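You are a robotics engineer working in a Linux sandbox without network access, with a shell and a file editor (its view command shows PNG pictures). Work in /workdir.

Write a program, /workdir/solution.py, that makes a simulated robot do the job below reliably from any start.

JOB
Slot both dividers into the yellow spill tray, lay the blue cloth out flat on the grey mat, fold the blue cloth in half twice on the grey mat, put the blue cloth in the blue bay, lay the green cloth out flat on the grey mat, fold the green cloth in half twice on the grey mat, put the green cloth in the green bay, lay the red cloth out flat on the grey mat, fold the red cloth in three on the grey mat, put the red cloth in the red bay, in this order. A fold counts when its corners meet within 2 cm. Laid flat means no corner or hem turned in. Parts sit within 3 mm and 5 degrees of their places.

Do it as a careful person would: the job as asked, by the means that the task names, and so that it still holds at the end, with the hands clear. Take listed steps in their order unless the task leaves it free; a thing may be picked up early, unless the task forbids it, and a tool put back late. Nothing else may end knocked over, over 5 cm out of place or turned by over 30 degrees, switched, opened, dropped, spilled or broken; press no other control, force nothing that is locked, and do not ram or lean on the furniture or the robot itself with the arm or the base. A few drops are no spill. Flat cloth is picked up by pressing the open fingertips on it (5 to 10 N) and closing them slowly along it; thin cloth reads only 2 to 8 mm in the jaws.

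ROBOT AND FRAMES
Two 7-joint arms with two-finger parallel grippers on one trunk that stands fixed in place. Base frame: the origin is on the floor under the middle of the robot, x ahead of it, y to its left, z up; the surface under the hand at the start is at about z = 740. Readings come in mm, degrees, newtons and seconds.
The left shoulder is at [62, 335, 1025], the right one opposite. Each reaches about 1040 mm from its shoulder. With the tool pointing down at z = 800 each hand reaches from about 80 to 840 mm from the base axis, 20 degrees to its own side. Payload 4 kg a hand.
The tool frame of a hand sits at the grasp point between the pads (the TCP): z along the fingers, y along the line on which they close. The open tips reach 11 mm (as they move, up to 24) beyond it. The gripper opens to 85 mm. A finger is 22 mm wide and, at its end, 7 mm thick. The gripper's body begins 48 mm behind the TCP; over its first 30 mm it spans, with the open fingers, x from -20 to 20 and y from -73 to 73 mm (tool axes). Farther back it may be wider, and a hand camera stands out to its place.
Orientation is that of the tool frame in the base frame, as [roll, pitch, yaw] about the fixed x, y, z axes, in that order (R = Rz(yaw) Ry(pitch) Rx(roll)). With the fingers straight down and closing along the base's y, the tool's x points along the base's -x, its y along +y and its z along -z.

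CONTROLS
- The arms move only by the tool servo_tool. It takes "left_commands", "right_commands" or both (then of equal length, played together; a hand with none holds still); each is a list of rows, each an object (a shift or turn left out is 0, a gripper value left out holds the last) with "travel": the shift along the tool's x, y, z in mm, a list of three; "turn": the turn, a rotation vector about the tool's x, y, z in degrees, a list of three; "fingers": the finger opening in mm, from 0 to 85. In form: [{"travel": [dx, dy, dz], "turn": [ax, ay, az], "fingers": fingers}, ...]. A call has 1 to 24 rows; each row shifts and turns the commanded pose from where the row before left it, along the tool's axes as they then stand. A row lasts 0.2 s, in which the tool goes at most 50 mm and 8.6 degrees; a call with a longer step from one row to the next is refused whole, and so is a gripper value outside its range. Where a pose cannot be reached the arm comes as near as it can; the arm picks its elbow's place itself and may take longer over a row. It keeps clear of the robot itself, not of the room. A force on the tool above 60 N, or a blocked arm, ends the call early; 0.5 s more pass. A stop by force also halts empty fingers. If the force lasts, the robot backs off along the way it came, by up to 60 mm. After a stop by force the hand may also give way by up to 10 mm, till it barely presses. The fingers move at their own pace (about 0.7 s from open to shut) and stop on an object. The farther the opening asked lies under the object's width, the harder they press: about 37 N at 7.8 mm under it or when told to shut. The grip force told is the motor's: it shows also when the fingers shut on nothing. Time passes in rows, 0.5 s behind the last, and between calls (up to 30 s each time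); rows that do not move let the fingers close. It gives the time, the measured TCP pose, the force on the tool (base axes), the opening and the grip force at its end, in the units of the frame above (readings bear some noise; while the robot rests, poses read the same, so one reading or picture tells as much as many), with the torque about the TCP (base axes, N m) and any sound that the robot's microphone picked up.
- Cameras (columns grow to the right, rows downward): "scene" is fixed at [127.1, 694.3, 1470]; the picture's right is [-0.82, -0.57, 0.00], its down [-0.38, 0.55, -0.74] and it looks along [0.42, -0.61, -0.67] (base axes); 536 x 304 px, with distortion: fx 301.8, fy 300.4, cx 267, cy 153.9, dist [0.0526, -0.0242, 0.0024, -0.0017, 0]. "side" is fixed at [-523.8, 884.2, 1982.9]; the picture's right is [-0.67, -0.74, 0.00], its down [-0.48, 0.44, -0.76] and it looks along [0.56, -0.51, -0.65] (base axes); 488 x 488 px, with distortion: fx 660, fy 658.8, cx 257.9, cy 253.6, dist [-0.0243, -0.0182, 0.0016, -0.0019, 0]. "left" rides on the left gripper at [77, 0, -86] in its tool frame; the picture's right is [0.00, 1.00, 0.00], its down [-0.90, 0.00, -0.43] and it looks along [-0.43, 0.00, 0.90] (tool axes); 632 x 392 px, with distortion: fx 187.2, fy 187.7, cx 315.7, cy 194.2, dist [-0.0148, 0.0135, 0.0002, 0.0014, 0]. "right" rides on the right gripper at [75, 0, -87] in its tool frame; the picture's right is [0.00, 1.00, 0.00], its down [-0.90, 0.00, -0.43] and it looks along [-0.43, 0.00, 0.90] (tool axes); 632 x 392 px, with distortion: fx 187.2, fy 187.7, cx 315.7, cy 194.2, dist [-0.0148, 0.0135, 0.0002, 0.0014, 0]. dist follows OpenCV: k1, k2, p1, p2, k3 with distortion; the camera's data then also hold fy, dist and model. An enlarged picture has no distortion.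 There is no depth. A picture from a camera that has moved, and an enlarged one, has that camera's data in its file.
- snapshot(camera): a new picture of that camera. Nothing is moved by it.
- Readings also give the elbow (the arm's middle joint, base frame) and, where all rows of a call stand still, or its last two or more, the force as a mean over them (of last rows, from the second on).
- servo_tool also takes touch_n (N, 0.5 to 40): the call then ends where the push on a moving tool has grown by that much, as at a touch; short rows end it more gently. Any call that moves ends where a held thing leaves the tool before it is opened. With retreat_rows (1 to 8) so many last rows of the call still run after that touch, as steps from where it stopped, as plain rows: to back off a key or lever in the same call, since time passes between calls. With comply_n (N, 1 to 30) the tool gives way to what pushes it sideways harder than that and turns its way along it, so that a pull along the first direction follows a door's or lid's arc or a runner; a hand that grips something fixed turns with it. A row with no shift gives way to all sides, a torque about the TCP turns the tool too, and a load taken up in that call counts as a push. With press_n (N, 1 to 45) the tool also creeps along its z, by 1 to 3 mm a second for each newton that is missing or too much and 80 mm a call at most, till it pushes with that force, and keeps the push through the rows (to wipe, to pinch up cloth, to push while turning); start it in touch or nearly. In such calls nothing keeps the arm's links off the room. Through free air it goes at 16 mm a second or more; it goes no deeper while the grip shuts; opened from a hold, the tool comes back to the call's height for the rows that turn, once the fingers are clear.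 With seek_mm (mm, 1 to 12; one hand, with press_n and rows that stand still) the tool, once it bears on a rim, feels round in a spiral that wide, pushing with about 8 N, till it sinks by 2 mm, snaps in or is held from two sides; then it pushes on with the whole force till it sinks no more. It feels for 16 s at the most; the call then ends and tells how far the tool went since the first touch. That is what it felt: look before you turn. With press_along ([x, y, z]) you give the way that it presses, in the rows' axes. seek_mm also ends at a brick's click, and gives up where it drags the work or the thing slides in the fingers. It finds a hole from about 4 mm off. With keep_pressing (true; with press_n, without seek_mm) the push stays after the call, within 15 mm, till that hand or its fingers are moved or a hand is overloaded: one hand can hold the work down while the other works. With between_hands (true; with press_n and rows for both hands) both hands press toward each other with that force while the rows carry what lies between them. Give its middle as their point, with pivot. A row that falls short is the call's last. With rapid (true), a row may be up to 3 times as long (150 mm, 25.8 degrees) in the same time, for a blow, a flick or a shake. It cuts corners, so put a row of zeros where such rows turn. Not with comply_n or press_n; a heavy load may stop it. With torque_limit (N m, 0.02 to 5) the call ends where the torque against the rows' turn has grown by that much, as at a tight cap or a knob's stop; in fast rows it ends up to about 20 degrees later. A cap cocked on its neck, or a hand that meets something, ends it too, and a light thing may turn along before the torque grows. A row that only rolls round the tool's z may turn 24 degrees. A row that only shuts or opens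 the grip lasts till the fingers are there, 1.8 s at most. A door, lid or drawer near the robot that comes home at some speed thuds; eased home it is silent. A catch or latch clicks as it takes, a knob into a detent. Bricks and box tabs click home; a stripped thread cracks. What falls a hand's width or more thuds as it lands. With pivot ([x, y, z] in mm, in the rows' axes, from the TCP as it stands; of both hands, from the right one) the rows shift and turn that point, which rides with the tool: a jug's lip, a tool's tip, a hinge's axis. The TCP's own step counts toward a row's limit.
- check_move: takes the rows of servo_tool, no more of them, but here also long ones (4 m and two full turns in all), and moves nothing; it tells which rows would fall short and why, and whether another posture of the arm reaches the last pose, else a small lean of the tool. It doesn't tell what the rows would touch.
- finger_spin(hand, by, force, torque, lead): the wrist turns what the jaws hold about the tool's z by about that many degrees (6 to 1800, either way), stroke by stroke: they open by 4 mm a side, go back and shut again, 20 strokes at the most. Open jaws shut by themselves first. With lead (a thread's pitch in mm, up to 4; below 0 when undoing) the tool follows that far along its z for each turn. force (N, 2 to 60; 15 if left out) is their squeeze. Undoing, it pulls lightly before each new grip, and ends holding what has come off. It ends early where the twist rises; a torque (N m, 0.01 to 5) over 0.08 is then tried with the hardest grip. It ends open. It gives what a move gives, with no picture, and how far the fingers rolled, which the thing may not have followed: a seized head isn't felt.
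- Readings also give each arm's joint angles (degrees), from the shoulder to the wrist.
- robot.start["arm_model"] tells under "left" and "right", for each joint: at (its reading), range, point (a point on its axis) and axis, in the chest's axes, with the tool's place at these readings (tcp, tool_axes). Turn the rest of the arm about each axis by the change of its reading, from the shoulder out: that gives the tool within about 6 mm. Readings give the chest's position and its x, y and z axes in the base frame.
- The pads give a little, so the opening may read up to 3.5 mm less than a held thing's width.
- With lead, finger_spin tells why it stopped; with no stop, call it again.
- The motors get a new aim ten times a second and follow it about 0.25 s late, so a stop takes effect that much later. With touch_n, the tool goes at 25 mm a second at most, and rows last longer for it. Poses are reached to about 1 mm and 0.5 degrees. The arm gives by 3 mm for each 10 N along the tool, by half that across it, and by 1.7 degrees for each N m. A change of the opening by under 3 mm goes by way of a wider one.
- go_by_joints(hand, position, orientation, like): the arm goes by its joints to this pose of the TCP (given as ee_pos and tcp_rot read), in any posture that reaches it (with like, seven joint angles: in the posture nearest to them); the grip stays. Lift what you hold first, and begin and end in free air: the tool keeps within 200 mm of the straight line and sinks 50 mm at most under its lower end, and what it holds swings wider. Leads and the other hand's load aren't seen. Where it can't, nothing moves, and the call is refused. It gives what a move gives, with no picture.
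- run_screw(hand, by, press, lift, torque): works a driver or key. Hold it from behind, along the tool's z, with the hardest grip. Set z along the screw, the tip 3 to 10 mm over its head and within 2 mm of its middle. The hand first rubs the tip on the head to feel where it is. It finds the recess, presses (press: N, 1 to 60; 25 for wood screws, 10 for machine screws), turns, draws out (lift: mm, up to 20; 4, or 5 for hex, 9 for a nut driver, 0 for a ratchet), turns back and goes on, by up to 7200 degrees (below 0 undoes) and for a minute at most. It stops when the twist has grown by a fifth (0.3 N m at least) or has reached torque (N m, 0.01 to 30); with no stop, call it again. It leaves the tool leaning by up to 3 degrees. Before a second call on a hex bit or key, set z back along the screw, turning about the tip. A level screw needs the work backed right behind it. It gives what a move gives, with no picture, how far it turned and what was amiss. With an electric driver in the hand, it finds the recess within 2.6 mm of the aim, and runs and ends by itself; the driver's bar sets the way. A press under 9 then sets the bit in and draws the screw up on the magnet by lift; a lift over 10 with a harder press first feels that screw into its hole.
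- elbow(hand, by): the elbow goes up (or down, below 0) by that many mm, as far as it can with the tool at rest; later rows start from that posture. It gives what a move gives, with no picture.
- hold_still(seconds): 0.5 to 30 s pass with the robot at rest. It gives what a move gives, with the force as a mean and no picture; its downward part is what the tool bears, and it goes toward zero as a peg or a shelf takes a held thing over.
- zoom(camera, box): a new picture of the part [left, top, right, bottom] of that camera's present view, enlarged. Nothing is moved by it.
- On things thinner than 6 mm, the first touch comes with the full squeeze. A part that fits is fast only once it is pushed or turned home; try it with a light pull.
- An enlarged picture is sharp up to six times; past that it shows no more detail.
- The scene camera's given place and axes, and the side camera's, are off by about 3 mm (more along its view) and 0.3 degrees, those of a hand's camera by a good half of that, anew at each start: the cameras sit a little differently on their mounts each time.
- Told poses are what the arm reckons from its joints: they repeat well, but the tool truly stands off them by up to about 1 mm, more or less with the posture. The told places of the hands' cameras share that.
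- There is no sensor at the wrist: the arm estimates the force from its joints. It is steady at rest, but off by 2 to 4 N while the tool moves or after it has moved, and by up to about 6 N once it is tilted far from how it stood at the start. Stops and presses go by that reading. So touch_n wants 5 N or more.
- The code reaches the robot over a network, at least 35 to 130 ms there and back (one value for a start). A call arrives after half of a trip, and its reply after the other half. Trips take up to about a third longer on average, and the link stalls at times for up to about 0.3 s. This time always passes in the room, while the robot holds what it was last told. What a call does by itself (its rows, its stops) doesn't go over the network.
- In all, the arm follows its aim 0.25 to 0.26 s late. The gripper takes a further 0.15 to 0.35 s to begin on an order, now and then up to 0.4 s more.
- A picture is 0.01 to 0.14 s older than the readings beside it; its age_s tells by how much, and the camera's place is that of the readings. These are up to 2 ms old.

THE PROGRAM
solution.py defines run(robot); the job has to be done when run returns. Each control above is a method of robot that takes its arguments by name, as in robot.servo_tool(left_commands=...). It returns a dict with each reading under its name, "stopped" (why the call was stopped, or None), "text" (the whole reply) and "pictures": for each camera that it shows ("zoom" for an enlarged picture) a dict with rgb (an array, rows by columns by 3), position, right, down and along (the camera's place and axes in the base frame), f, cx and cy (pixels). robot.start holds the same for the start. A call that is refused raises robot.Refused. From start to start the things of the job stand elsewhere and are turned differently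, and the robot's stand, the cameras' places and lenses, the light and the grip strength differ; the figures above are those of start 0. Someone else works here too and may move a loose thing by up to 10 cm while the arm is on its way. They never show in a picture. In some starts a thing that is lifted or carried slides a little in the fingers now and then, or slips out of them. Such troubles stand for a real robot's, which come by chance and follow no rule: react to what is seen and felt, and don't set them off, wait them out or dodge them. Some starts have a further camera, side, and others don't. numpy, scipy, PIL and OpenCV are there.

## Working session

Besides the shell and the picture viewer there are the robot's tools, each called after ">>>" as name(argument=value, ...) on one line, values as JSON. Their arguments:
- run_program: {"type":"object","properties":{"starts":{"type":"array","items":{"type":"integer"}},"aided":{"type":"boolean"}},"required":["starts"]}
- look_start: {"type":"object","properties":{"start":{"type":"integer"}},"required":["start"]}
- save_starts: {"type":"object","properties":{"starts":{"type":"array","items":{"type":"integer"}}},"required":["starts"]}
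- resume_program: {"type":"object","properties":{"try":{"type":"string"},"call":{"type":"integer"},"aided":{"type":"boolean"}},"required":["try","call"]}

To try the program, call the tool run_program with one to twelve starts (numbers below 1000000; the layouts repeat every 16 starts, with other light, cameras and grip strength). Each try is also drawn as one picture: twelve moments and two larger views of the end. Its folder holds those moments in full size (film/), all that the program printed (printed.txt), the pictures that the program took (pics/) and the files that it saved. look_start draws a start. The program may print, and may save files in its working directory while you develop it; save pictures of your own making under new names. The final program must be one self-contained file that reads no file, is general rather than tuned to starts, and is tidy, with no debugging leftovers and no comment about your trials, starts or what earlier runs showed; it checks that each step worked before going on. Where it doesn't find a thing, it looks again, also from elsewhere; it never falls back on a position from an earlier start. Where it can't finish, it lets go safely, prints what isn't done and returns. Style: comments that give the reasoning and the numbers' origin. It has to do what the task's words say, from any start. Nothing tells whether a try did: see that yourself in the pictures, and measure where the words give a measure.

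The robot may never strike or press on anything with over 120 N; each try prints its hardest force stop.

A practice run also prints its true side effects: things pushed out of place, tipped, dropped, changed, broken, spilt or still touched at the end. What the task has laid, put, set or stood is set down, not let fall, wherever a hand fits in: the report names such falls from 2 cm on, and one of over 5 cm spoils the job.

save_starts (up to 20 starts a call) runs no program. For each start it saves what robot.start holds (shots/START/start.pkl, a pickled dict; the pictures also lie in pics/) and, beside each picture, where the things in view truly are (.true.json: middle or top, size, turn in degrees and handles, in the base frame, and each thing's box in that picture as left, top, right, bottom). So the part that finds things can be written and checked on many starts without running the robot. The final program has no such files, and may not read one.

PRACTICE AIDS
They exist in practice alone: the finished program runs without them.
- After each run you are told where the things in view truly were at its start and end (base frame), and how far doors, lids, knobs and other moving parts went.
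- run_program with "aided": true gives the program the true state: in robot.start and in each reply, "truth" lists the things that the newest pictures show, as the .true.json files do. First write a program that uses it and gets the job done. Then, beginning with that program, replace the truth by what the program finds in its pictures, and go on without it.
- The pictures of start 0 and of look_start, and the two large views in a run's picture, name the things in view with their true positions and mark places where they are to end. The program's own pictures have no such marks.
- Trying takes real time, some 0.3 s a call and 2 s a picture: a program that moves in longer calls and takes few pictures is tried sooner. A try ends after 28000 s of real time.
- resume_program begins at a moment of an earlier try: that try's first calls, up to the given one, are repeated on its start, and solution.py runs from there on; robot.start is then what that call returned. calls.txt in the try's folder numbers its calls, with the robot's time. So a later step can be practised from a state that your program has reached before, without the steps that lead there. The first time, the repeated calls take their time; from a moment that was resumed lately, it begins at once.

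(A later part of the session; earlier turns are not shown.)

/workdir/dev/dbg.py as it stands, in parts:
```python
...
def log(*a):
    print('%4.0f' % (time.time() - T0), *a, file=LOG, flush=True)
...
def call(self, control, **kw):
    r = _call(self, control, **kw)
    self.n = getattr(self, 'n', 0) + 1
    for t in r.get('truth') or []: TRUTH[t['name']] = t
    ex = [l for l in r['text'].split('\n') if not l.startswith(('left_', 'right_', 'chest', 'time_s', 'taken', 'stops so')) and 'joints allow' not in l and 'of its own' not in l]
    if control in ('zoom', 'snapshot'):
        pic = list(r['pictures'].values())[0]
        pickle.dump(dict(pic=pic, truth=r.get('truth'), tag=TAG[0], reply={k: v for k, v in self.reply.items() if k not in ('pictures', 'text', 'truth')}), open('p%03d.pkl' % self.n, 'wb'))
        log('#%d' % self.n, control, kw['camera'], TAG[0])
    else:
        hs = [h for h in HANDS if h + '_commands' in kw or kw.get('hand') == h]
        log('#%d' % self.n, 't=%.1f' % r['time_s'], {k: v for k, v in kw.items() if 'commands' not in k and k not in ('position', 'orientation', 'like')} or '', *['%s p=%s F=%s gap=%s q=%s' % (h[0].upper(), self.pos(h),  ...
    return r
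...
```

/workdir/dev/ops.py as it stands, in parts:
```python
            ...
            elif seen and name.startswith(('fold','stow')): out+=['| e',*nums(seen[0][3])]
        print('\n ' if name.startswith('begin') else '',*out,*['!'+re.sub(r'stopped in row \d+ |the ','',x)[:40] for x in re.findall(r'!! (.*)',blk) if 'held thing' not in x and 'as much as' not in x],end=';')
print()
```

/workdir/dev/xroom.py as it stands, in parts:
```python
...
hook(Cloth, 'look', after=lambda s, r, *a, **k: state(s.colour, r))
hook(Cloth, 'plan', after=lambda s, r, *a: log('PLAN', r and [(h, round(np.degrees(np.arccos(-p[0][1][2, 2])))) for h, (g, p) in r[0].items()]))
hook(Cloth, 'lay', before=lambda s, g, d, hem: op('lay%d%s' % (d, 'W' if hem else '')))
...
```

```bash
cd /workdir; python3 dev/ops.py runs/032_* | sed 's/ ;/;/g'
```

```text
== 032_start0 ['616.1'] 
  begin blue  > 0.36; lay87 R16L32 2.3 2.3 > 0.66; lay220 L2R2 2.3 6.8 > 0.73; lay217W R2L2 2.3 2.3 > 0.99 z 3 12 7 1 | 259 260 249 251 m 4 5 3 0; fold2 R3L3 2.9 2.0 > 0.5 z 1 4 8 1 d 2 11 247 247 | e 266 125; fold4 L3R24 3.6 8.5 > 0.27 z 2 3 16 22 d 21 3d 28 | e 133 131; stow R3 8.8 > 0.22 z 2 6 18 21 d 43 3d 47 | e 127 133 !right upper arm leant on something, up t !right upper arm leant on something, up t !right upper arm leant on something, up t !right upper arm leant on something, up t !right upper arm leant on something, up t !right upper arm leant on something, up t !hardest press of base, trunk or arm so f;
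  begin green  > 0.26 !hardest press of base, trunk or arm so f !hardest press of base, trunk or arm so f; single L0 4.4 > 0.36 !hardest press of base, trunk or arm so f !hardest press of base, trunk or arm so f !hardest press of base, trunk or arm so f !hardest press of base, trunk or arm so f !hardest press of base, trunk or arm so f !hardest press of base, trunk or arm so f !hardest press of base, trunk or arm so f !hardest press of base, trunk or arm so f !hardest press of base, trunk or arm so f; lay109 L2R8 6.4 2.3 > 0.74 !hardest press of base, trunk or arm so f !hardest press of base, trunk or arm so f !hardest press of base, trunk or arm so f !hardest press of base, trunk or arm so f !hardest press of base, trunk or arm so f !hardest press of base, trunk or arm so f !hardest press of base, trunk or arm so f !hardest press of base, trunk or arm so f !hardest press of base, trunk or arm so f !hardest press of base, trunk or arm so f !hardest press of base, trunk or arm so f !hardest press of base, trunk or arm so f !hardest press of base, trunk or arm so f !hardest press of base, trunk or arm so f; single L0 2.3 > 0.38 !hardest press of base, trunk or arm so f !hardest press of base, trunk or arm so f !hardest press of base, trunk or arm so f !hardest press of base, trunk or arm so f !hardest press of base, trunk or arm so f !hardest press of base, trunk or arm so f !hardest press of base, trunk or arm so f !hardest press of base, trunk or arm so f !hardest press of base, trunk or arm so f; single L0 4.0 > 0.45 !hardest press of base, trunk or arm so f !hardest press of base, trunk or arm so f !hardest press of base, trunk or arm so f !hardest press of base, trunk or arm so f !hardest press of base, trunk or arm so f !hardest press of base, trunk or arm so f !hardest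 press of base, trunk or arm so f !hardest press of base, trunk or arm so f !hardest press of base, trunk or arm so f; single L0 2.9 > 0.43 !hardest press of base, trunk or arm so f !hardest press of base, trunk or arm so f !hardest press of base, trunk or arm so f !hardest press of base, trunk or arm so f !hardest press of base, trunk or arm so f !hardest press of base, trunk or arm so f !hardest press of base, trunk or arm so f !hardest press of base, trunk or arm so f !hardest press of base, trunk or arm so f; single L0 2.0 > 0.41 !hardest press of base, trunk or arm so f !hardest press of base, trunk or arm so f !hardest press of base, trunk or arm so f !hardest press of base, trunk or arm so f !hardest press of base, trunk or arm so f !hardest press of base, trunk or arm so f !hardest press of base, trunk or arm so f !hardest press of base, trunk or arm so f !hardest press of base, trunk or arm so f; single L0 2.3 > 0.41 !hardest press of base, trunk or arm so f !hardest press of base, trunk or arm so f !hardest press of base, trunk or arm so f !hardest press of base, trunk or arm so f !hardest press of base, trunk or arm so f !hardest press of base, trunk or arm so f !hardest press of base, trunk or arm so f !hardest press of base, trunk or arm so f !hardest press of base, trunk or arm so f; single L0 2.3 > 0.32 !hardest press of base, trunk or arm so f !hardest press of base, trunk or arm so f !hardest press of base, trunk or arm so f !hardest press of base, trunk or arm so f !hardest press of base, trunk or arm so f !hardest press of base, trunk or arm so f !hardest press of base, trunk or arm so f !hardest press of base, trunk or arm so f !hardest press of base, trunk or arm so f; single L0 2.9 > 0.33 !hardest press of base, trunk or arm so f !hardest press of base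, trunk or arm so f !hardest press of base, trunk or arm so f !hardest press of base, trunk or arm so f !hardest press of base, trunk or arm so f !hardest press of base, trunk or arm so f !hardest press of base, trunk or arm so f !hardest press of base, trunk or arm so f !hardest press of base, trunk or arm so f; single L0 3.6 > 0.39 !hardest press of base, trunk or arm so f !hardest press of base, trunk or arm so f !hardest press of base, trunk or arm so f !hardest press of base, trunk or arm so f !hardest press of base, trunk or arm so f !hardest press of base, trunk or arm so f !hardest press of base, trunk or arm so f !hardest press of base, trunk or arm so f !hardest press of base, trunk or arm so f; single  >;
== 032_start1 ['617.5'] 
  begin blue  > 0.48; lay94 R24L2 2.9 2.6 > 0.54; lay154 L16R2 1.9 2.6 > 0.89 | 256 240 244 240 m 3 50 2 7; lay214W R2L8 2.6 2.9 > 0.94 z 1 3 4 1 | 238 246 253 256 m 11 1 7 3; lay226W L2R2 3.2 2.6 > 0.98 z 1 1 9 14 | 249 257 261 252 m 2 4 7 6; smooth2 L0 > 0.98 z 1 1 9 14 | 249 257 261 252 m 2 3 7 5; fold2 R3L3 6.1 3.2 > 0.5 z 13 1 6 6 d 7 12 241 241 | e 264 128; fold4 L3R24 3.2 9.9 > 0.28 z 6 1 16 23 d 19 3d 29 | e 143 142; single L0 2.6 > 0.61; lay96 L16R16 2.9 2.6 > 0.72; single L0 2.6 > 0.42; lay98 L16R2 2.6 2.6 > 0.58; lay201 L16R2 1.9 2.9 > 0.96 z 13 6 13 1 | 251 252 256 252 m 5 12 4 2; smooth1 R0 > !TROUBLE blue cloth is not to be seen;
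== 032_start11 ['508.4'] 
  begin blue  > 0.31; single L0 2.3 > 0.43; single L0 4.3 > 0.42; single L0 2.3 > 0.4; single L0 2.3 > 0.47; lay107 L2R32 2.3 2.6 > 0.56; single L0 2.0 > 0.46; lay98 L16R16 2.6 2.3 > 0.51; single L0 2.3 > 0.45; lay104 L16R2 2.3 3.3 > 0.4; single L0 5.0 > 0.44; lay96 R2L32 2.6 5.9 > 0.49; lay220 R2L2 2.0 2.6 > !TROUBLE blue cloth does not lie flat;
== 032_start2 ['325.7'] 
  begin blue  > 0.26; single L0 2.4 > 0.43; lay156 L2R2 9.2 8.4 > 0.98 z 2 9 1 1 | 255 247 258 255 m 3 5 3 3; fold2 R3L3 2.0 2.4 > 0.5 z 2 5 15 1 d 8 12 250 250 | e 260 129; fold4 L3R16 8.0 6.4 > 0.26 z 3 5 7 17 d 14 3d 18 | e 130 132; stow R3 3.6 > 0.23 z 5 7 9 20 d 16 3d 22 | e 122 129;
  begin green  > 0.26; single L0 4.8 > 0.36; single  >;
== 032_start20 ['796.8'] 
  begin blue  > 0.38; single L0 4.0 > 0.44; lay98 L2R24 9.2 4.4 > 0.45; single L0 3.2 > 0.33; single L0 3.6 > 0.42; single L0 6.8 > 0.52; lay130 L2R8 2.4 10.0 > 0.8; lay221W L2R24 2.0 2.0 > 0.97 z 6 1 2 1 | 255 255 249 252 m 3 7 3 4; smooth1 R0 > 0.97 z 6 1 2 1 | 255 256 250 252 m 3 7 3 4; fold2 R3L3 3.2 5.6 > 0.48 z 6 1 2 14 d 2 14 246 248 | e 129 263; fold4 R24L3 4.4 8.0 > 0.26 z 19 20 1 12 d 25 3d 26 | e 137 136; single L16 3.2 > 0.45; lay123 L2R8 2.8 2.4 > 0.64; lay215W L2R24 1.6 2.8 > 0.95 z 8 11 1 14 | 245 247 249 253 m 2 2 2 14; lay214W L24R16 8.8 3.2 > 0.92 z 7 1 1 1 | 253 239 238 252 m 5 9 2 8; lay222W L16R8 2.4 4.4 > 0.97 z 7 14 11 12 | 256 255 244 257 m 9 1 8 1; smooth2 L0 > 0.95 z 6 11 11 10 | 247 255 243 255 m 4 2 6 6; lay223W L24R8 2.8 4.0 > 0.95 z 13 1 1 1 | 256 253 236 258 m 5 18 3 7; lay227W L16R8 4.0 2.4 > 0.97 z 3 8 12 17 | 253 255 252 255 m 10 2 9 0; smooth2 L0 > 0.98 z 2 11 12 14 | 254 254 251 256 m 6 1 3 0; fold2 R3L3 7.6 2.0 > 0.53 z 3 9 8 14 d 18 18 240 244 | e 268 143 !(left hand): force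 on tool passed its li !TROUBLE blue cloth is not folded;
== 032_start24 ['983.4'] 
  begin blue  > 0.46; lay176 R8L8 2.2 1.4 > 0.58; lay220 L2R2 2.5 3.2 > 0.88 | 246 235 225 249 m 4 11 4 2; lay219W R2L8 2.5 2.5 > 0.97 z 12 4 1 4 | 250 257 255 252 m 9 2 3 6; smooth2 L0 > 0.97 z 12 2 1 4 | 248 257 256 252 m 6 2 3 5; fold2 L3R3 3.2 3.2 > 0.49 z 3 1 1 10 d 10 11 240 245 | e 125 263; fold4 R24L3 5.0 3.6 > 0.27 z 1 1 26 8 d 19 3d 31 | e 137 133; single L0 2.9 > 0.36; single L0 2.9 > 0.32; single L0 2.5 > 0.4; lay104 L8R2 2.2 2.9 > 0.52; single L0 4.0 > 0.4; single L0 2.2 > 0.32; single L0 3.2 > 0.62; lay138 L2R2 2.9 2.9 > 0.78; lay210W L2R2 2.5 2.2 > 0.96 z 4 7 15 3 | 255 248 255 249 m 4 6 6 0; smooth2 R0 > 0.96 z 1 7 15 3 | 256 249 253 248 m 4 7 4 0; fold2 R3L3 7.9 7.2 > 0.45 z 1 15 7 3 d 30 44 245 252 | e 263 115; fold4 R3L24 3.2 7.2 > 0.23 z 21 10 5 2 d 54 3d 56 | e 132 120; stow R3 6.5 > 0.2 z 25 8 5 1 d 73 3d 76 | e 186 137 !right upper arm leant on something, up t !right upper arm leant on something, up t !right upper arm leant on something, up t !right upper arm leant on something, up t !right upper arm leant on something, up t !hardest press of base, trunk or arm so f !hardest press of base, trunk or arm so f;
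  begin green  > 0.24 !hardest press of base, trunk or arm so f !hardest press of base, trunk or arm so f; single L0 2.9 > 0.31 !hardest press of base, trunk or arm so f !hardest press of base, trunk or arm so f !hardest press of base, trunk or arm so f !hardest press of base, trunk or arm so f !hardest press of base, trunk or arm so f !hardest press of base, trunk or arm so f !hardest press of base, trunk or arm so f !hardest press of base, trunk or arm so f !hardest press of base, trunk or arm so f; lay94 R2L16 2.5 2.2 > 0.55 !hardest press of base, trunk or arm so f !hardest press of base, trunk or arm so f !hardest press of base, trunk or arm so f !hardest press of base, trunk or arm so f !hardest press of base, trunk or arm so f !hardest press of base, trunk or arm so f !hardest press of base, trunk or arm so f !hardest press of base, trunk or arm so f !hardest press of base, trunk or arm so f !hardest press of base, trunk or arm so f !hardest press of base, trunk or arm so f !hardest press of base, trunk or arm so f !hardest press of base, trunk or arm so f !hardest press of base, trunk or arm so f; lay147 L2R2 2.5 2.5 > 0.84 !hardest press of base, trunk or arm so f !hardest press of base, trunk or arm so f !hardest press of base, trunk or arm so f !hardest press of base, trunk or arm so f !hardest press of base, trunk or arm so f !hardest press of base, trunk or arm so f !hardest press of base, trunk or arm so f !hardest press of base, trunk or arm so f !hardest press of base, trunk or arm so f !hardest press of base, trunk or arm so f !hardest press of base, trunk or arm so f !hardest press of base, trunk or arm so f !hardest press of base, trunk or arm so f !hardest press of base, trunk or arm so f; lay223W R2L2 2.5 2.5 > 0.98 z 1 13 4 1 | 248 253 258 256 m 2 4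 10 3 !hardest press of base, trunk or arm so f !hardest press of base, trunk or arm so f !hardest press of base, trunk or arm so f !hardest press of base, trunk or arm so f !hardest press of base, trunk or arm so f !hardest press of base, trunk or arm so f !hardest press of base, trunk or arm so f !hardest press of base, trunk or arm so f !hardest press of base, trunk or arm so f !hardest press of base, trunk or arm so f !hardest press of base, trunk or arm so f !hardest press of base, trunk or arm so f !hardest press of base, trunk or arm so f !hardest press of base, trunk or arm so f; smooth1 R0 > 0.98 z 3 13 4 1 | 248 254 259 255 m 2 4 6 3 !hardest press of base, trunk or arm so f !hardest press of base, trunk or arm so f !hardest press of base, trunk or arm so f !hardest press of base, trunk or arm so f !hardest press of base, trunk or arm so f !hardest press of base, trunk or arm so f !hardest press of base, trunk or arm so f !hardest press of base, trunk or arm so f !hardest press of base, trunk or arm so f; fold2 L3R3 3.2 2.5 > 0.47 z 4 8 4 1 d 35 36 252 255 | e 120 260 !hardest press of base, trunk or arm so f !hardest press of base, trunk or arm so f !hardest press of base, trunk or arm so f !hardest press of base, trunk or arm so f !hardest press of base, trunk or arm so f !hardest press of base, trunk or arm so f !hardest press of base, trunk or arm so f !hardest press of base, trunk or arm so f !hardest press of base, trunk or arm so f !hardest press of base, trunk or arm so f !hardest press of base, trunk or arm so f !hardest press of base, trunk or arm so f !hardest press of base, trunk or arm so f !hardest press of base, trunk or arm so f; fold4 L3R24 8.3 3.6 > 0.23 z 5 10 25 1 d 45 3d 45 | e 132 132 !hardest press of base, trunk or arm so f !hardest press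 of base, trunk or arm so f !hardest press of base, trunk or arm so f !hardest press of base, trunk or arm so f !hardest press of base, trunk or arm so f !hardest press of base, trunk or arm so f !hardest press of base, trunk or arm so f !hardest press of base, trunk or arm so f !hardest press of base, trunk or arm so f !hardest press of base, trunk or arm so f !hardest press of base, trunk or arm so f !hardest press of base, trunk or arm so f !hardest press of base, trunk or arm so f !hardest press of base, trunk or arm so f; stow R3 10.8 > 0.3 z 36 7 19 21 d 139 3d 139 | e 192 150 !hardest press of base, trunk or arm so f !hardest press of base, trunk or arm so f !hardest press of base, trunk or arm so f !hardest press of base, trunk or arm so f !hardest press of base, trunk or arm so f !hardest press of base, trunk or arm so f !hardest press of base, trunk or arm so f !hardest press of base, trunk or arm so f !hardest press of base, trunk or arm so f;
== 032_start28 ['770.0'] 
  begin blue  > 0.46; lay173 L2R16 3.1 3.5 > 0.6; lay225W R2L2 2.3 2.3 > 0.98 z 3 1 15 5 | 258 256 250 254 m 0 4 0 6; smooth1 L0 > 0.99 z 3 1 15 5 | 258 257 250 253 m 0 4 1 3; fold2 L3R3 2.7 2.7 > 0.5 z 3 1 3 14 d 2 9 249 251 | e 132 259; fold4 R16L3 4.3 3.5 > 0.26 z 19 1 3 20 d 13 3d 22 | e 134 130; stow R3 5.9 > 0.26 z 23 4 4 24 d 14 3d 24 | e 133 129;
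  begin green  > 0.26; single L0 3.9 > 0.38; lay131 L2R2 2.3 2.7 > 0.44; single L0 2.0 > 0.46; single L0 2.7 > 0.43; lay125 L2R24 2.0 2.3 > 0.65; lay213 L8R2 2.3 2.3 > 0.97 z 1 1 1 1 | 256 252 256 248 m 8 13 3 3; smooth2 R0 > 0.97 z 1 1 1 1 | 249 260 257 248 m 3 15 5 3; lay226W R2L2 2.3 2.0 > 0.93 z 11 12 8 14 | 234 253 256 255 m 9 7 7 13; lay222W L2R2 3.1 7.0 > 0.91 z 1 14 8 1 | 265 244 232 258 m 14 6 27 11; lay231W L2R2 2.3 2.3 > 0.97 z 10 18 13 15 | 257 262 250 248 m 7 6 10 5; smooth4 L0 > 0.89 | 232 262 263 222 m 15 11 10 8; lay229W R2L2 2.3 2.3 > !TROUBLE green cloth does not lie flat;
== 032_start30 ['860.3'] 
  begin blue  > 0.35; single L0 2.3 > 0.47; lay138 L8R8 2.0 2.3 > 0.72; lay222W L2R2 2.3 2.3 > 0.99 z 12 1 1 2 | 256 251 258 258 m 1 4 5 6; smooth1 L0 > 0.99 z 11 1 1 2 | 257 251 257 257 m 2 4 5 5; fold2 R3L3 2.9 2.9 > 0.5 z 1 12 1 2 d 10 13 241 246 | e 265 126; fold4 L3R16 3.2 4.9 > 0.26 z 1 6 18 1 d 17 3d 22 | e 135 132; stow R3 3.6 > 0.24 z 1 3 12 1 d 28 3d 28 | e 113 139 !right upper arm leant on something, up t !right upper arm leant on something, up t !right upper arm leant on something, up t !hardest press of base, trunk or arm so f !hardest press of base, trunk or arm so f !hardest press of base, trunk or arm so f !hardest press of base, trunk or arm so f;
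  begin green  > 0.26 !hardest press of base, trunk or arm so f !hardest press of base, trunk or arm so f; single L0 6.8 > 0.5 !hardest press of base, trunk or arm so f !hardest press of base, trunk or arm so f !hardest press of base, trunk or arm so f !hardest press of base, trunk or arm so f !hardest press of base, trunk or arm so f !hardest press of base, trunk or arm so f !hardest press of base, trunk or arm so f !hardest press of base, trunk or arm so f !hardest press of base, trunk or arm so f; single L0 1.3 > 0.38 !hardest press of base, trunk or arm so f !hardest press of base, trunk or arm so f !hardest press of base, trunk or arm so f !hardest press of base, trunk or arm so f !hardest press of base, trunk or arm so f !hardest press of base, trunk or arm so f !hardest press of base, trunk or arm so f !hardest press of base, trunk or arm so f !hardest press of base, trunk or arm so f; lay133 R16L8 3.2 2.0 > 0.77 !hardest press of base, trunk or arm so f !hardest press of base, trunk or arm so f !hardest press of base, trunk or arm so f !hardest press of base, trunk or arm so f !hardest press of base, trunk or arm so f !hardest press of base, trunk or arm so f !hardest press of base, trunk or arm so f !hardest press of base, trunk or arm so f !hardest press of base, trunk or arm so f !hardest press of base, trunk or arm so f !hardest press of base, trunk or arm so f !hardest press of base, trunk or arm so f !hardest press of base, trunk or arm so f !hardest press of base, trunk or arm so f !hardest press of base, trunk or arm so f; lay130 R2L24 3.2 2.3 > 0.91 z 1 12 2 3 | 253 145 273 61 m 3 2 0 1 !hardest press of base, trunk or arm so f !hardest press of base, trunk or arm so f !hardest press of base, trunk or arm so f !hardest press of base, trunk or arm so f !hardest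 press of base, trunk or arm so f !hardest press of base, trunk or arm so f !hardest press of base, trunk or arm so f !hardest press of base, trunk or arm so f !hardest press of base, trunk or arm so f !hardest press of base, trunk or arm so f !hardest press of base, trunk or arm so f !hardest press of base, trunk or arm so f !hardest press of base, trunk or arm so f !hardest press of base, trunk or arm so f !hardest press of base, trunk or arm so f !hardest press of base, trunk or arm so f; lay224W R2L2 2.3 2.3 > 0.96 z 12 1 1 1 | 250 257 252 247 m 7 2 6 0 !hardest press of base, trunk or arm so f !hardest press of base, trunk or arm so f !hardest press of base, trunk or arm so f !hardest press of base, trunk or arm so f !hardest press of base, trunk or arm so f !hardest press of base, trunk or arm so f !hardest press of base, trunk or arm so f !hardest press of base, trunk or arm so f !hardest press of base, trunk or arm so f !hardest press of base, trunk or arm so f !hardest press of base, trunk or arm so f !hardest press of base, trunk or arm so f !hardest press of base, trunk or arm so f !hardest press of base, trunk or arm so f !hardest press of base, trunk or arm so f; smooth2 R0 > 0.96 z 12 1 1 1 | 250 255 252 247 m 7 2 5 0 !hardest press of base, trunk or arm so f !hardest press of base, trunk or arm so f !hardest press of base, trunk or arm so f !hardest press of base, trunk or arm so f !hardest press of base, trunk or arm so f !hardest press of base, trunk or arm so f !hardest press of base, trunk or arm so f !hardest press of base, trunk or arm so f !hardest press of base, trunk or arm so f !hardest press of base, trunk or arm so f !hardest press of base, trunk or arm so f !hardest press of base, trunk or arm so f !hardest press of base, trunk or arm so f !hardest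 press of base, trunk or arm so f !hardest press of base, trunk or arm so f !hardest press of base, trunk or arm so f !hardest press of base, trunk or arm so f; fold2 R3L3 6.5 2.9 > 0.48 z 0 13 1 1 d 5 35 242 243 | e 255 141 !hardest press of base, trunk or arm so f !hardest press of base, trunk or arm so f !hardest press of base, trunk or arm so f !hardest press of base, trunk or arm so f !hardest press of base, trunk or arm so f !hardest press of base, trunk or arm so f !hardest press of base, trunk or arm so f !hardest press of base, trunk or arm so f !hardest press of base, trunk or arm so f !hardest press of base, trunk or arm so f !hardest press of base, trunk or arm so f !hardest press of base, trunk or arm so f !hardest press of base, trunk or arm so f !hardest press of base, trunk or arm so f; fold4 L3R24 4.0 3.2 > 0.27 z 0 14 16 1 d 33 3d 33 | e 128 142 !hardest press of base, trunk or arm so f !hardest press of base, trunk or arm so f !hardest press of base, trunk or arm so f !hardest press of base, trunk or arm so f !hardest press of base, trunk or arm so f !hardest press of base, trunk or arm so f !hardest press of base, trunk or arm so f !hardest press of base, trunk or arm so f !hardest press of base, trunk or arm so f !hardest press of base, trunk or arm so f !hardest press of base, trunk or arm so f !hardest press of base, trunk or arm so f !hardest press of base, trunk or arm so f !hardest press of base, trunk or arm so f !hardest press of base, trunk or arm so f; single L0 2.9 > 0.42 !hardest press of base, trunk or arm so f !hardest press of base, trunk or arm so f !hardest press of base, trunk or arm so f !hardest press of base, trunk or arm so f !hardest press of base, trunk or arm so f !hardest press of base, trunk or arm so f !hardest press of base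, trunk or arm so f !hardest press of base, trunk or arm so f !hardest press of base, trunk or arm so f; single L0 2.9 > 0.33 !hardest press of base, trunk or arm so f !hardest press of base, trunk or arm so f !hardest press of base, trunk or arm so f !hardest press of base, trunk or arm so f !hardest press of base, trunk or arm so f !hardest press of base, trunk or arm so f !hardest press of base, trunk or arm so f !hardest press of base, trunk or arm so f !hardest press of base, trunk or arm so f; single L0 2.3 > 0.39 !hardest press of base, trunk or arm so f !hardest press of base, trunk or arm so f !hardest press of base, trunk or arm so f !hardest press of base, trunk or arm so f !hardest press of base, trunk or arm so f !hardest press of base, trunk or arm so f !hardest press of base, trunk or arm so f !hardest press of base, trunk or arm so f !hardest press of base, trunk or arm so f; single L0 1.6 > 0.48 !hardest press of base, trunk or arm so f !hardest press of base, trunk or arm so f !hardest press of base, trunk or arm so f !hardest press of base, trunk or arm so f !hardest press of base, trunk or arm so f !hardest press of base, trunk or arm so f !hardest press of base, trunk or arm so f !hardest press of base, trunk or arm so f !hardest press of base, trunk or arm so f; lay157 L2R2 2.3 4.9 > 0.71 !hardest press of base, trunk or arm so f !hardest press of base, trunk or arm so f !hardest press of base, trunk or arm so f !hardest press of base, trunk or arm so f !hardest press of base, trunk or arm so f !hardest press of base, trunk or arm so f !hardest press of base, trunk or arm so f !hardest press of base, trunk or arm so f !hardest press of base, trunk or arm so f !hardest press of base, trunk or arm so f !hardest press of base, trunk or arm so f !hardest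 press of base, trunk or arm so f !hardest press of base, trunk or arm so f !hardest press of base, trunk or arm so f !hardest press of base, trunk or arm so f; lay215W R2L8 2.0 8.5 > 0.91 z 3 1 7 15 | 235 247 238 262 m 8 1 2 10 !hardest press of base, trunk or arm so f !hardest press of base, trunk or arm so f !hardest press of base, trunk or arm so f !hardest press of base, trunk or arm so f !hardest press of base, trunk or arm so f !hardest press of base, trunk or arm so f !hardest press of base, trunk or arm so f !hardest press of base, trunk or arm so f !hardest press of base, trunk or arm so f !hardest press of base, trunk or arm so f !hardest press of base, trunk or arm so f !hardest press of base, trunk or arm so f !hardest press of base, trunk or arm so f !hardest press of base, trunk or arm so f; lay233W L2R2 2.3 2.3 > 0.95 z 8 15 1 30 | 252 251 252 262 m 0 10 0 4 !hardest press of base, trunk or arm so f !hardest press of base, trunk or arm so f !hardest press of base, trunk or arm so f !hardest press of base, trunk or arm so f !hardest press of base, trunk or arm so f !hardest press of base, trunk or arm so f !hardest press of base, trunk or arm so f !hardest press of base, trunk or arm so f !hardest press of base, trunk or arm so f !hardest press of base, trunk or arm so f !hardest press of base, trunk or arm so f !hardest press of base, trunk or arm so f !hardest press of base, trunk or arm so f !hardest press of base, trunk or arm so f !hardest press of base, trunk or arm so f; smooth1 R0 > 0.95 z 8 15 1 30 | 253 248 253 263 m 1 10 1 4 !hardest press of base, trunk or arm so f !hardest press of base, trunk or arm so f !hardest press of base, trunk or arm so f !hardest press of base, trunk or arm so f !hardest press of base, trunk or arm so f !hardest press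 of base, trunk or arm so f !hardest press of base, trunk or arm so f !hardest press of base, trunk or arm so f !hardest press of base, trunk or arm so f; fold2 R3L3 2.9 2.3 > 0.49 z 8 8 14 13 d 14 20 236 243 | e 269 129 !hardest press of base, trunk or arm so f !hardest press of base, trunk or arm so f !hardest press of base, trunk or arm so f !hardest press of base, trunk or arm so f !hardest press of base, trunk or arm so f !hardest press of base, trunk or arm so f !hardest press of base, trunk or arm so f !hardest press of base, trunk or arm so f !hardest press of base, trunk or arm so f !hardest press of base, trunk or arm so f !hardest press of base, trunk or arm so f !hardest press of base, trunk or arm so f !hardest press of base, trunk or arm so f !hardest press of base, trunk or arm so f !TROUBLE green cloth is not folded !hardest press of base, trunk or arm so f;
< truncated lines 24-26 >
... press of base, trunk or arm so f !hardest press of base, trunk or arm so f !hardest press of base, trunk or arm so f !hardest press of base, trunk or arm so f !hardest press of base, trunk or arm so f !hardest press of base, trunk or arm so f !hardest press of base, trunk or arm so f !hardest press of base, trunk or arm so f !hardest press of base, trunk or arm so f !hardest press of base, trunk or arm so f !hardest press of base, trunk or arm so f !hardest press of base, trunk or arm so f; smooth3 L0 > 0.96 z 12 1 11 3 | 255 257 247 255 m 4 4 13 3 !hardest press of base, trunk or arm so f !hardest press of base, trunk or arm so f !hardest press of base, trunk or arm so f !hardest press of base, trunk or arm so f !hardest press of base, trunk or arm so f !hardest press of base, trunk or arm so f !hardest press of base, trunk or arm so f !hardest press of base, trunk or arm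 so f !hardest press of base, trunk or arm so f !hardest press of base, trunk or arm so f !hardest press of base, trunk or arm so f !hardest press of base, trunk or arm so f !hardest press of base, trunk or arm so f !hardest press of base, trunk or arm so f !hardest press of base, trunk or arm so f !hardest press of base, trunk or arm so f !hardest press of base, trunk or arm so f !hardest press of base, trunk or arm so f !hardest press of base, trunk or arm so f !hardest press of base, trunk or arm so f !hardest press of base, trunk or arm so f !hardest press of base, trunk or arm so f !hardest press of base, trunk or arm so f !hardest press of base, trunk or arm so f !hardest press of base, trunk or arm so f; lay229W L2R8 2.9 6.5 > !hardest press of base, trunk or arm so f !hardest press of base, trunk or arm so f !hardest press of base, trunk or arm so f !hardest press of base, trunk or arm so f !hardest press of base, trunk or arm so f !hardest press of base, trunk or arm so f !hardest press of base, trunk or arm so f !hardest press of base, trunk or arm so f !hardest press of base, trunk or arm so f !hardest press of base, trunk or arm so f !hardest press of base, trunk or arm so f !hardest press of base, trunk or arm so f !hardest press of base, trunk or arm so f !hardest press of base, trunk or arm so f !TROUBLE green cloth does not lie flat !hardest press of base, trunk or arm so f;
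== 032_start5 ['1338.7'] 
  begin blue  > 0.46; lay115 R16L2 2.0 2.4 > 0.76; lay220W R2L2 2.4 2.4 > 0.91 z 1 15 10 1 | 255 232 257 228 m 3 2 2 2; lay226W R2L2 2.8 3.2 > 0.91 z 2 1 4 1 | 257 232 254 233 m 3 3 1 3; lay224W R2L2 2.4 2.4 > 0.98 z 10 13 12 12 | 255 252 258 256 m 4 0 2 13; smooth1 L0 > 0.98 z 10 14 12 12 | 256 252 256 256 m 5 0 1 8; fold2 L3R3 2.8 2.0 > 0.47 z 7 10 9 4 d 5 10 251 252 | e 126 267; lay227W R2L2 3.6 6.4 > 0.5; lay123 R2L24 2.8 2.8 > 0.39; single L0 2.8 > 0.48; single L0 2.8 > 0.44; lay225W L2R2 2.8 8.0 > 0.89 | 237 232 258 244 m 16 5 4 8; lay227W R2L2 2.4 2.8 > 0.95 z 11 8 12 15 | 253 246 250 253 m 3 7 1 4; smooth1 R0 > 0.95 z 11 9 12 15 | 252 247 251 253 m 2 5 2 4; fold2 L3R3 2.8 2.8 > 0.49 z 2 9 6 6 d 6 7 243 246 | e 131 263; fold4 R16L3 3.2 2.8 > 0.27 z 1 14 14 2 d 16 3d 20 | e 132 137; stow R3 4.3 > 0.27 z 7 16 15 5 d 24 3d 27 | e 133 134;
  begin green  > 0.33; single L0 3.2 > 0.34; single L0 4.1 > 0.35; lay122 R2L8 2.8 3.6 > 0.57; lay201 R2L2 2.4 2.4 > 0.96 z 5 20 12 1 | 251 257 244 254 m 5 2 9 3; smooth1 L0 > 0.96 z 5 6 12 1 | 251 257 245 254 m 5 1 2 2; lay224W L2R2 2.4 2.4 > 0.97 z 6 9 1 15 | 258 240 258 257 m 0 4 3 4; lay226W L2R2 1.5 2.4 > 0.97 z 4 6 14 1 | 257 251 256 248 m 3 5 3 0; fold2 R3L3 3.2 2.8 > 0.5 z 1 1 1 1 d 3 13 243 244 | e 262 129; fold4 R3L24 4.1 6.4 > 0.27 z 1 1 13 18 d 26 3d 29 | e 142 139; single L0 2.8 > 0.58; lay128 L24R2 2.8 2.4 > 0.83; lay219 L2R2 2.0 2.4 > 0.98 z 5 1 1 20 | 253 255 259 255 m 6 1 7 4; smooth2 L0 > 0.96 z 5 1 1 11 | 249 250 252 256 m 5 1 2 4; lay219W R2L2 2.8 2.0 > 0.96 z 7 13 13 2 | 253 252 256 251 m 5 1 8 5; smooth2 R0 > 0.77; lay213 L2R2 3.2 2.4 > 0.95 z 6 1 1 13 | 247 254 257 255 m 10 4 9 7; smooth3 L0 > 0.59; single L0 2.4 > 0.36; single L0 2.4 > 0.46; single L0 3.2 > 0.32; single L0 4.1 > !TROUBLE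 green cloth does not lie flat;
== 032_start7 ['646.5'] 
  begin blue  > 0.4; lay161 R24L24 2.9 1.9 > 0.89 | 259 250 242 239 m 54 8 3 3; lay211W L2R8 2.4 2.4 > 0.98 z 1 11 12 12 | 250 252 256 255 m 4 0 5 2; fold2 R3L3 3.1 2.9 > 0.52 z 1 2 0 2 d 4 19 251 252 | e 265 133; fold4 L3R16 8.4 6.5 > 0.29 z 1 15 9 1 d 26 3d 27 | e 133 146; single L0 2.9 > 0.36; single L0 2.4 > 0.36; lay96 L8R8 4.1 2.4 > 0.41; single L0 2.9 > 0.26; single L0 3.1 > 0.37; single L0 2.9 > 0.32; single L0 2.9 > 0.42; single L0 2.4 > 0.44; single L0 3.6 > 0.48; single L0 2.4 > 0.45; lay105 L2R8 2.4 3.1 > 0.44; single L0 1.7 > !TROUBLE blue cloth does not lie flat;
== 032_start9 ['395.9'] 
  begin blue  > 0.41; lay166 L16R8 0.0 2.4 > 0.45; single L0 2.8 > 0.45; single L0 2.8 > 0.4; single L0 2.8 > 0.35; lay122 L2R8 2.4 2.4 > 0.7; lay221W L2R32 2.4 4.9 > 0.98 z 6 1 14 5 | 255 254 255 256 m 0 7 1 2; smooth1 R0 > 0.98 z 6 1 14 5 | 253 253 257 252 m 3 6 2 3; lay227W R2L2 2.4 2.4 > 0.97 z 1 12 8 12 | 257 254 255 250 m 1 0 9 1; smooth1  >;
```

```bash
cd /workdir; sed -i "s/round(np.degrees(np.arccos(-p\[0\]\[1\]\[2, 2\])))/round(np.degrees(np.arccos(min(-p[0][1][2, 2], 1))))/" dev/xroom.py
sed -i "s/and 'of its own' not in l\]/and 'of its own' not in l and 'hardest press' not in l]/" dev/dbg.py
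sed -i "s/and 'as much as' not in x\]/and 'as much as' not in x and 'hardest' not in x]/" dev/ops.py
grep -h "leant" runs/032_start0/log.txt | cut -c1-420 | head -3
cat > dev/pairs.py <<'E'
import sys,re
# pairs.py regex rundirs -> picture before and after each matching op
for d in sys.argv[2:]:
    last=None
    for blk in open(d+'/log.txt').read().split(' OP ')[1:]:
        z=re.findall(r'#(\d+) zoom',blk)
        if z and last and re.match(sys.argv[1],blk): print(d+'/p%03d.pkl'%last, d+'/p%03d.pkl'%int(z[-1]))
        if z: last=int(z[-1])
E
HALF=160 python3 dev/show.py 4 400 $(python3 dev/pairs.py fold2 runs/032_start24 runs/032_start30 runs/032_start7)
```

```text
 698 #157 t=335.5  R p=[ 369.6 -148.   814.2] F=[0.5 3.9 3.6] gap=7.5 q=[-31  44 -47 131 -10  13   4] !! the right upper arm leant on something, up to 46 N | hardest press of base, trunk or arm so far: 32 N | stopped in row 15 (right hand): the arm was blocked (upper arm on something outside); the commanded pose is now the measured one
 705 #158 t=337.2  R p=[ 365.4 -137.1  814. ] F=[ 0.4 -1.2  1.4] gap=7.5 q=[-29  44 -47 131 -10  12   4] !! the right upper arm leant on something, up to 61 N | hardest press of base, trunk or arm so far: 57 N | stopped in row 2 (right hand): the arm was blocked (upper arm on something outside); the commanded pose is now the measured one
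 710 #159 t=338.2  R p=[ 366.4 -149.9  815.2] F=[1.3 0.8 1.6] gap=7.5 q=[-31  44 -47 131  -9  14   5] !! the right upper arm leant on something, up to 30 N | hardest press of base, trunk or arm so far: 57 N | stopped in row 3 (right hand): the arm was blocked (upper arm on something outside); the commanded pose is now the measured one
```

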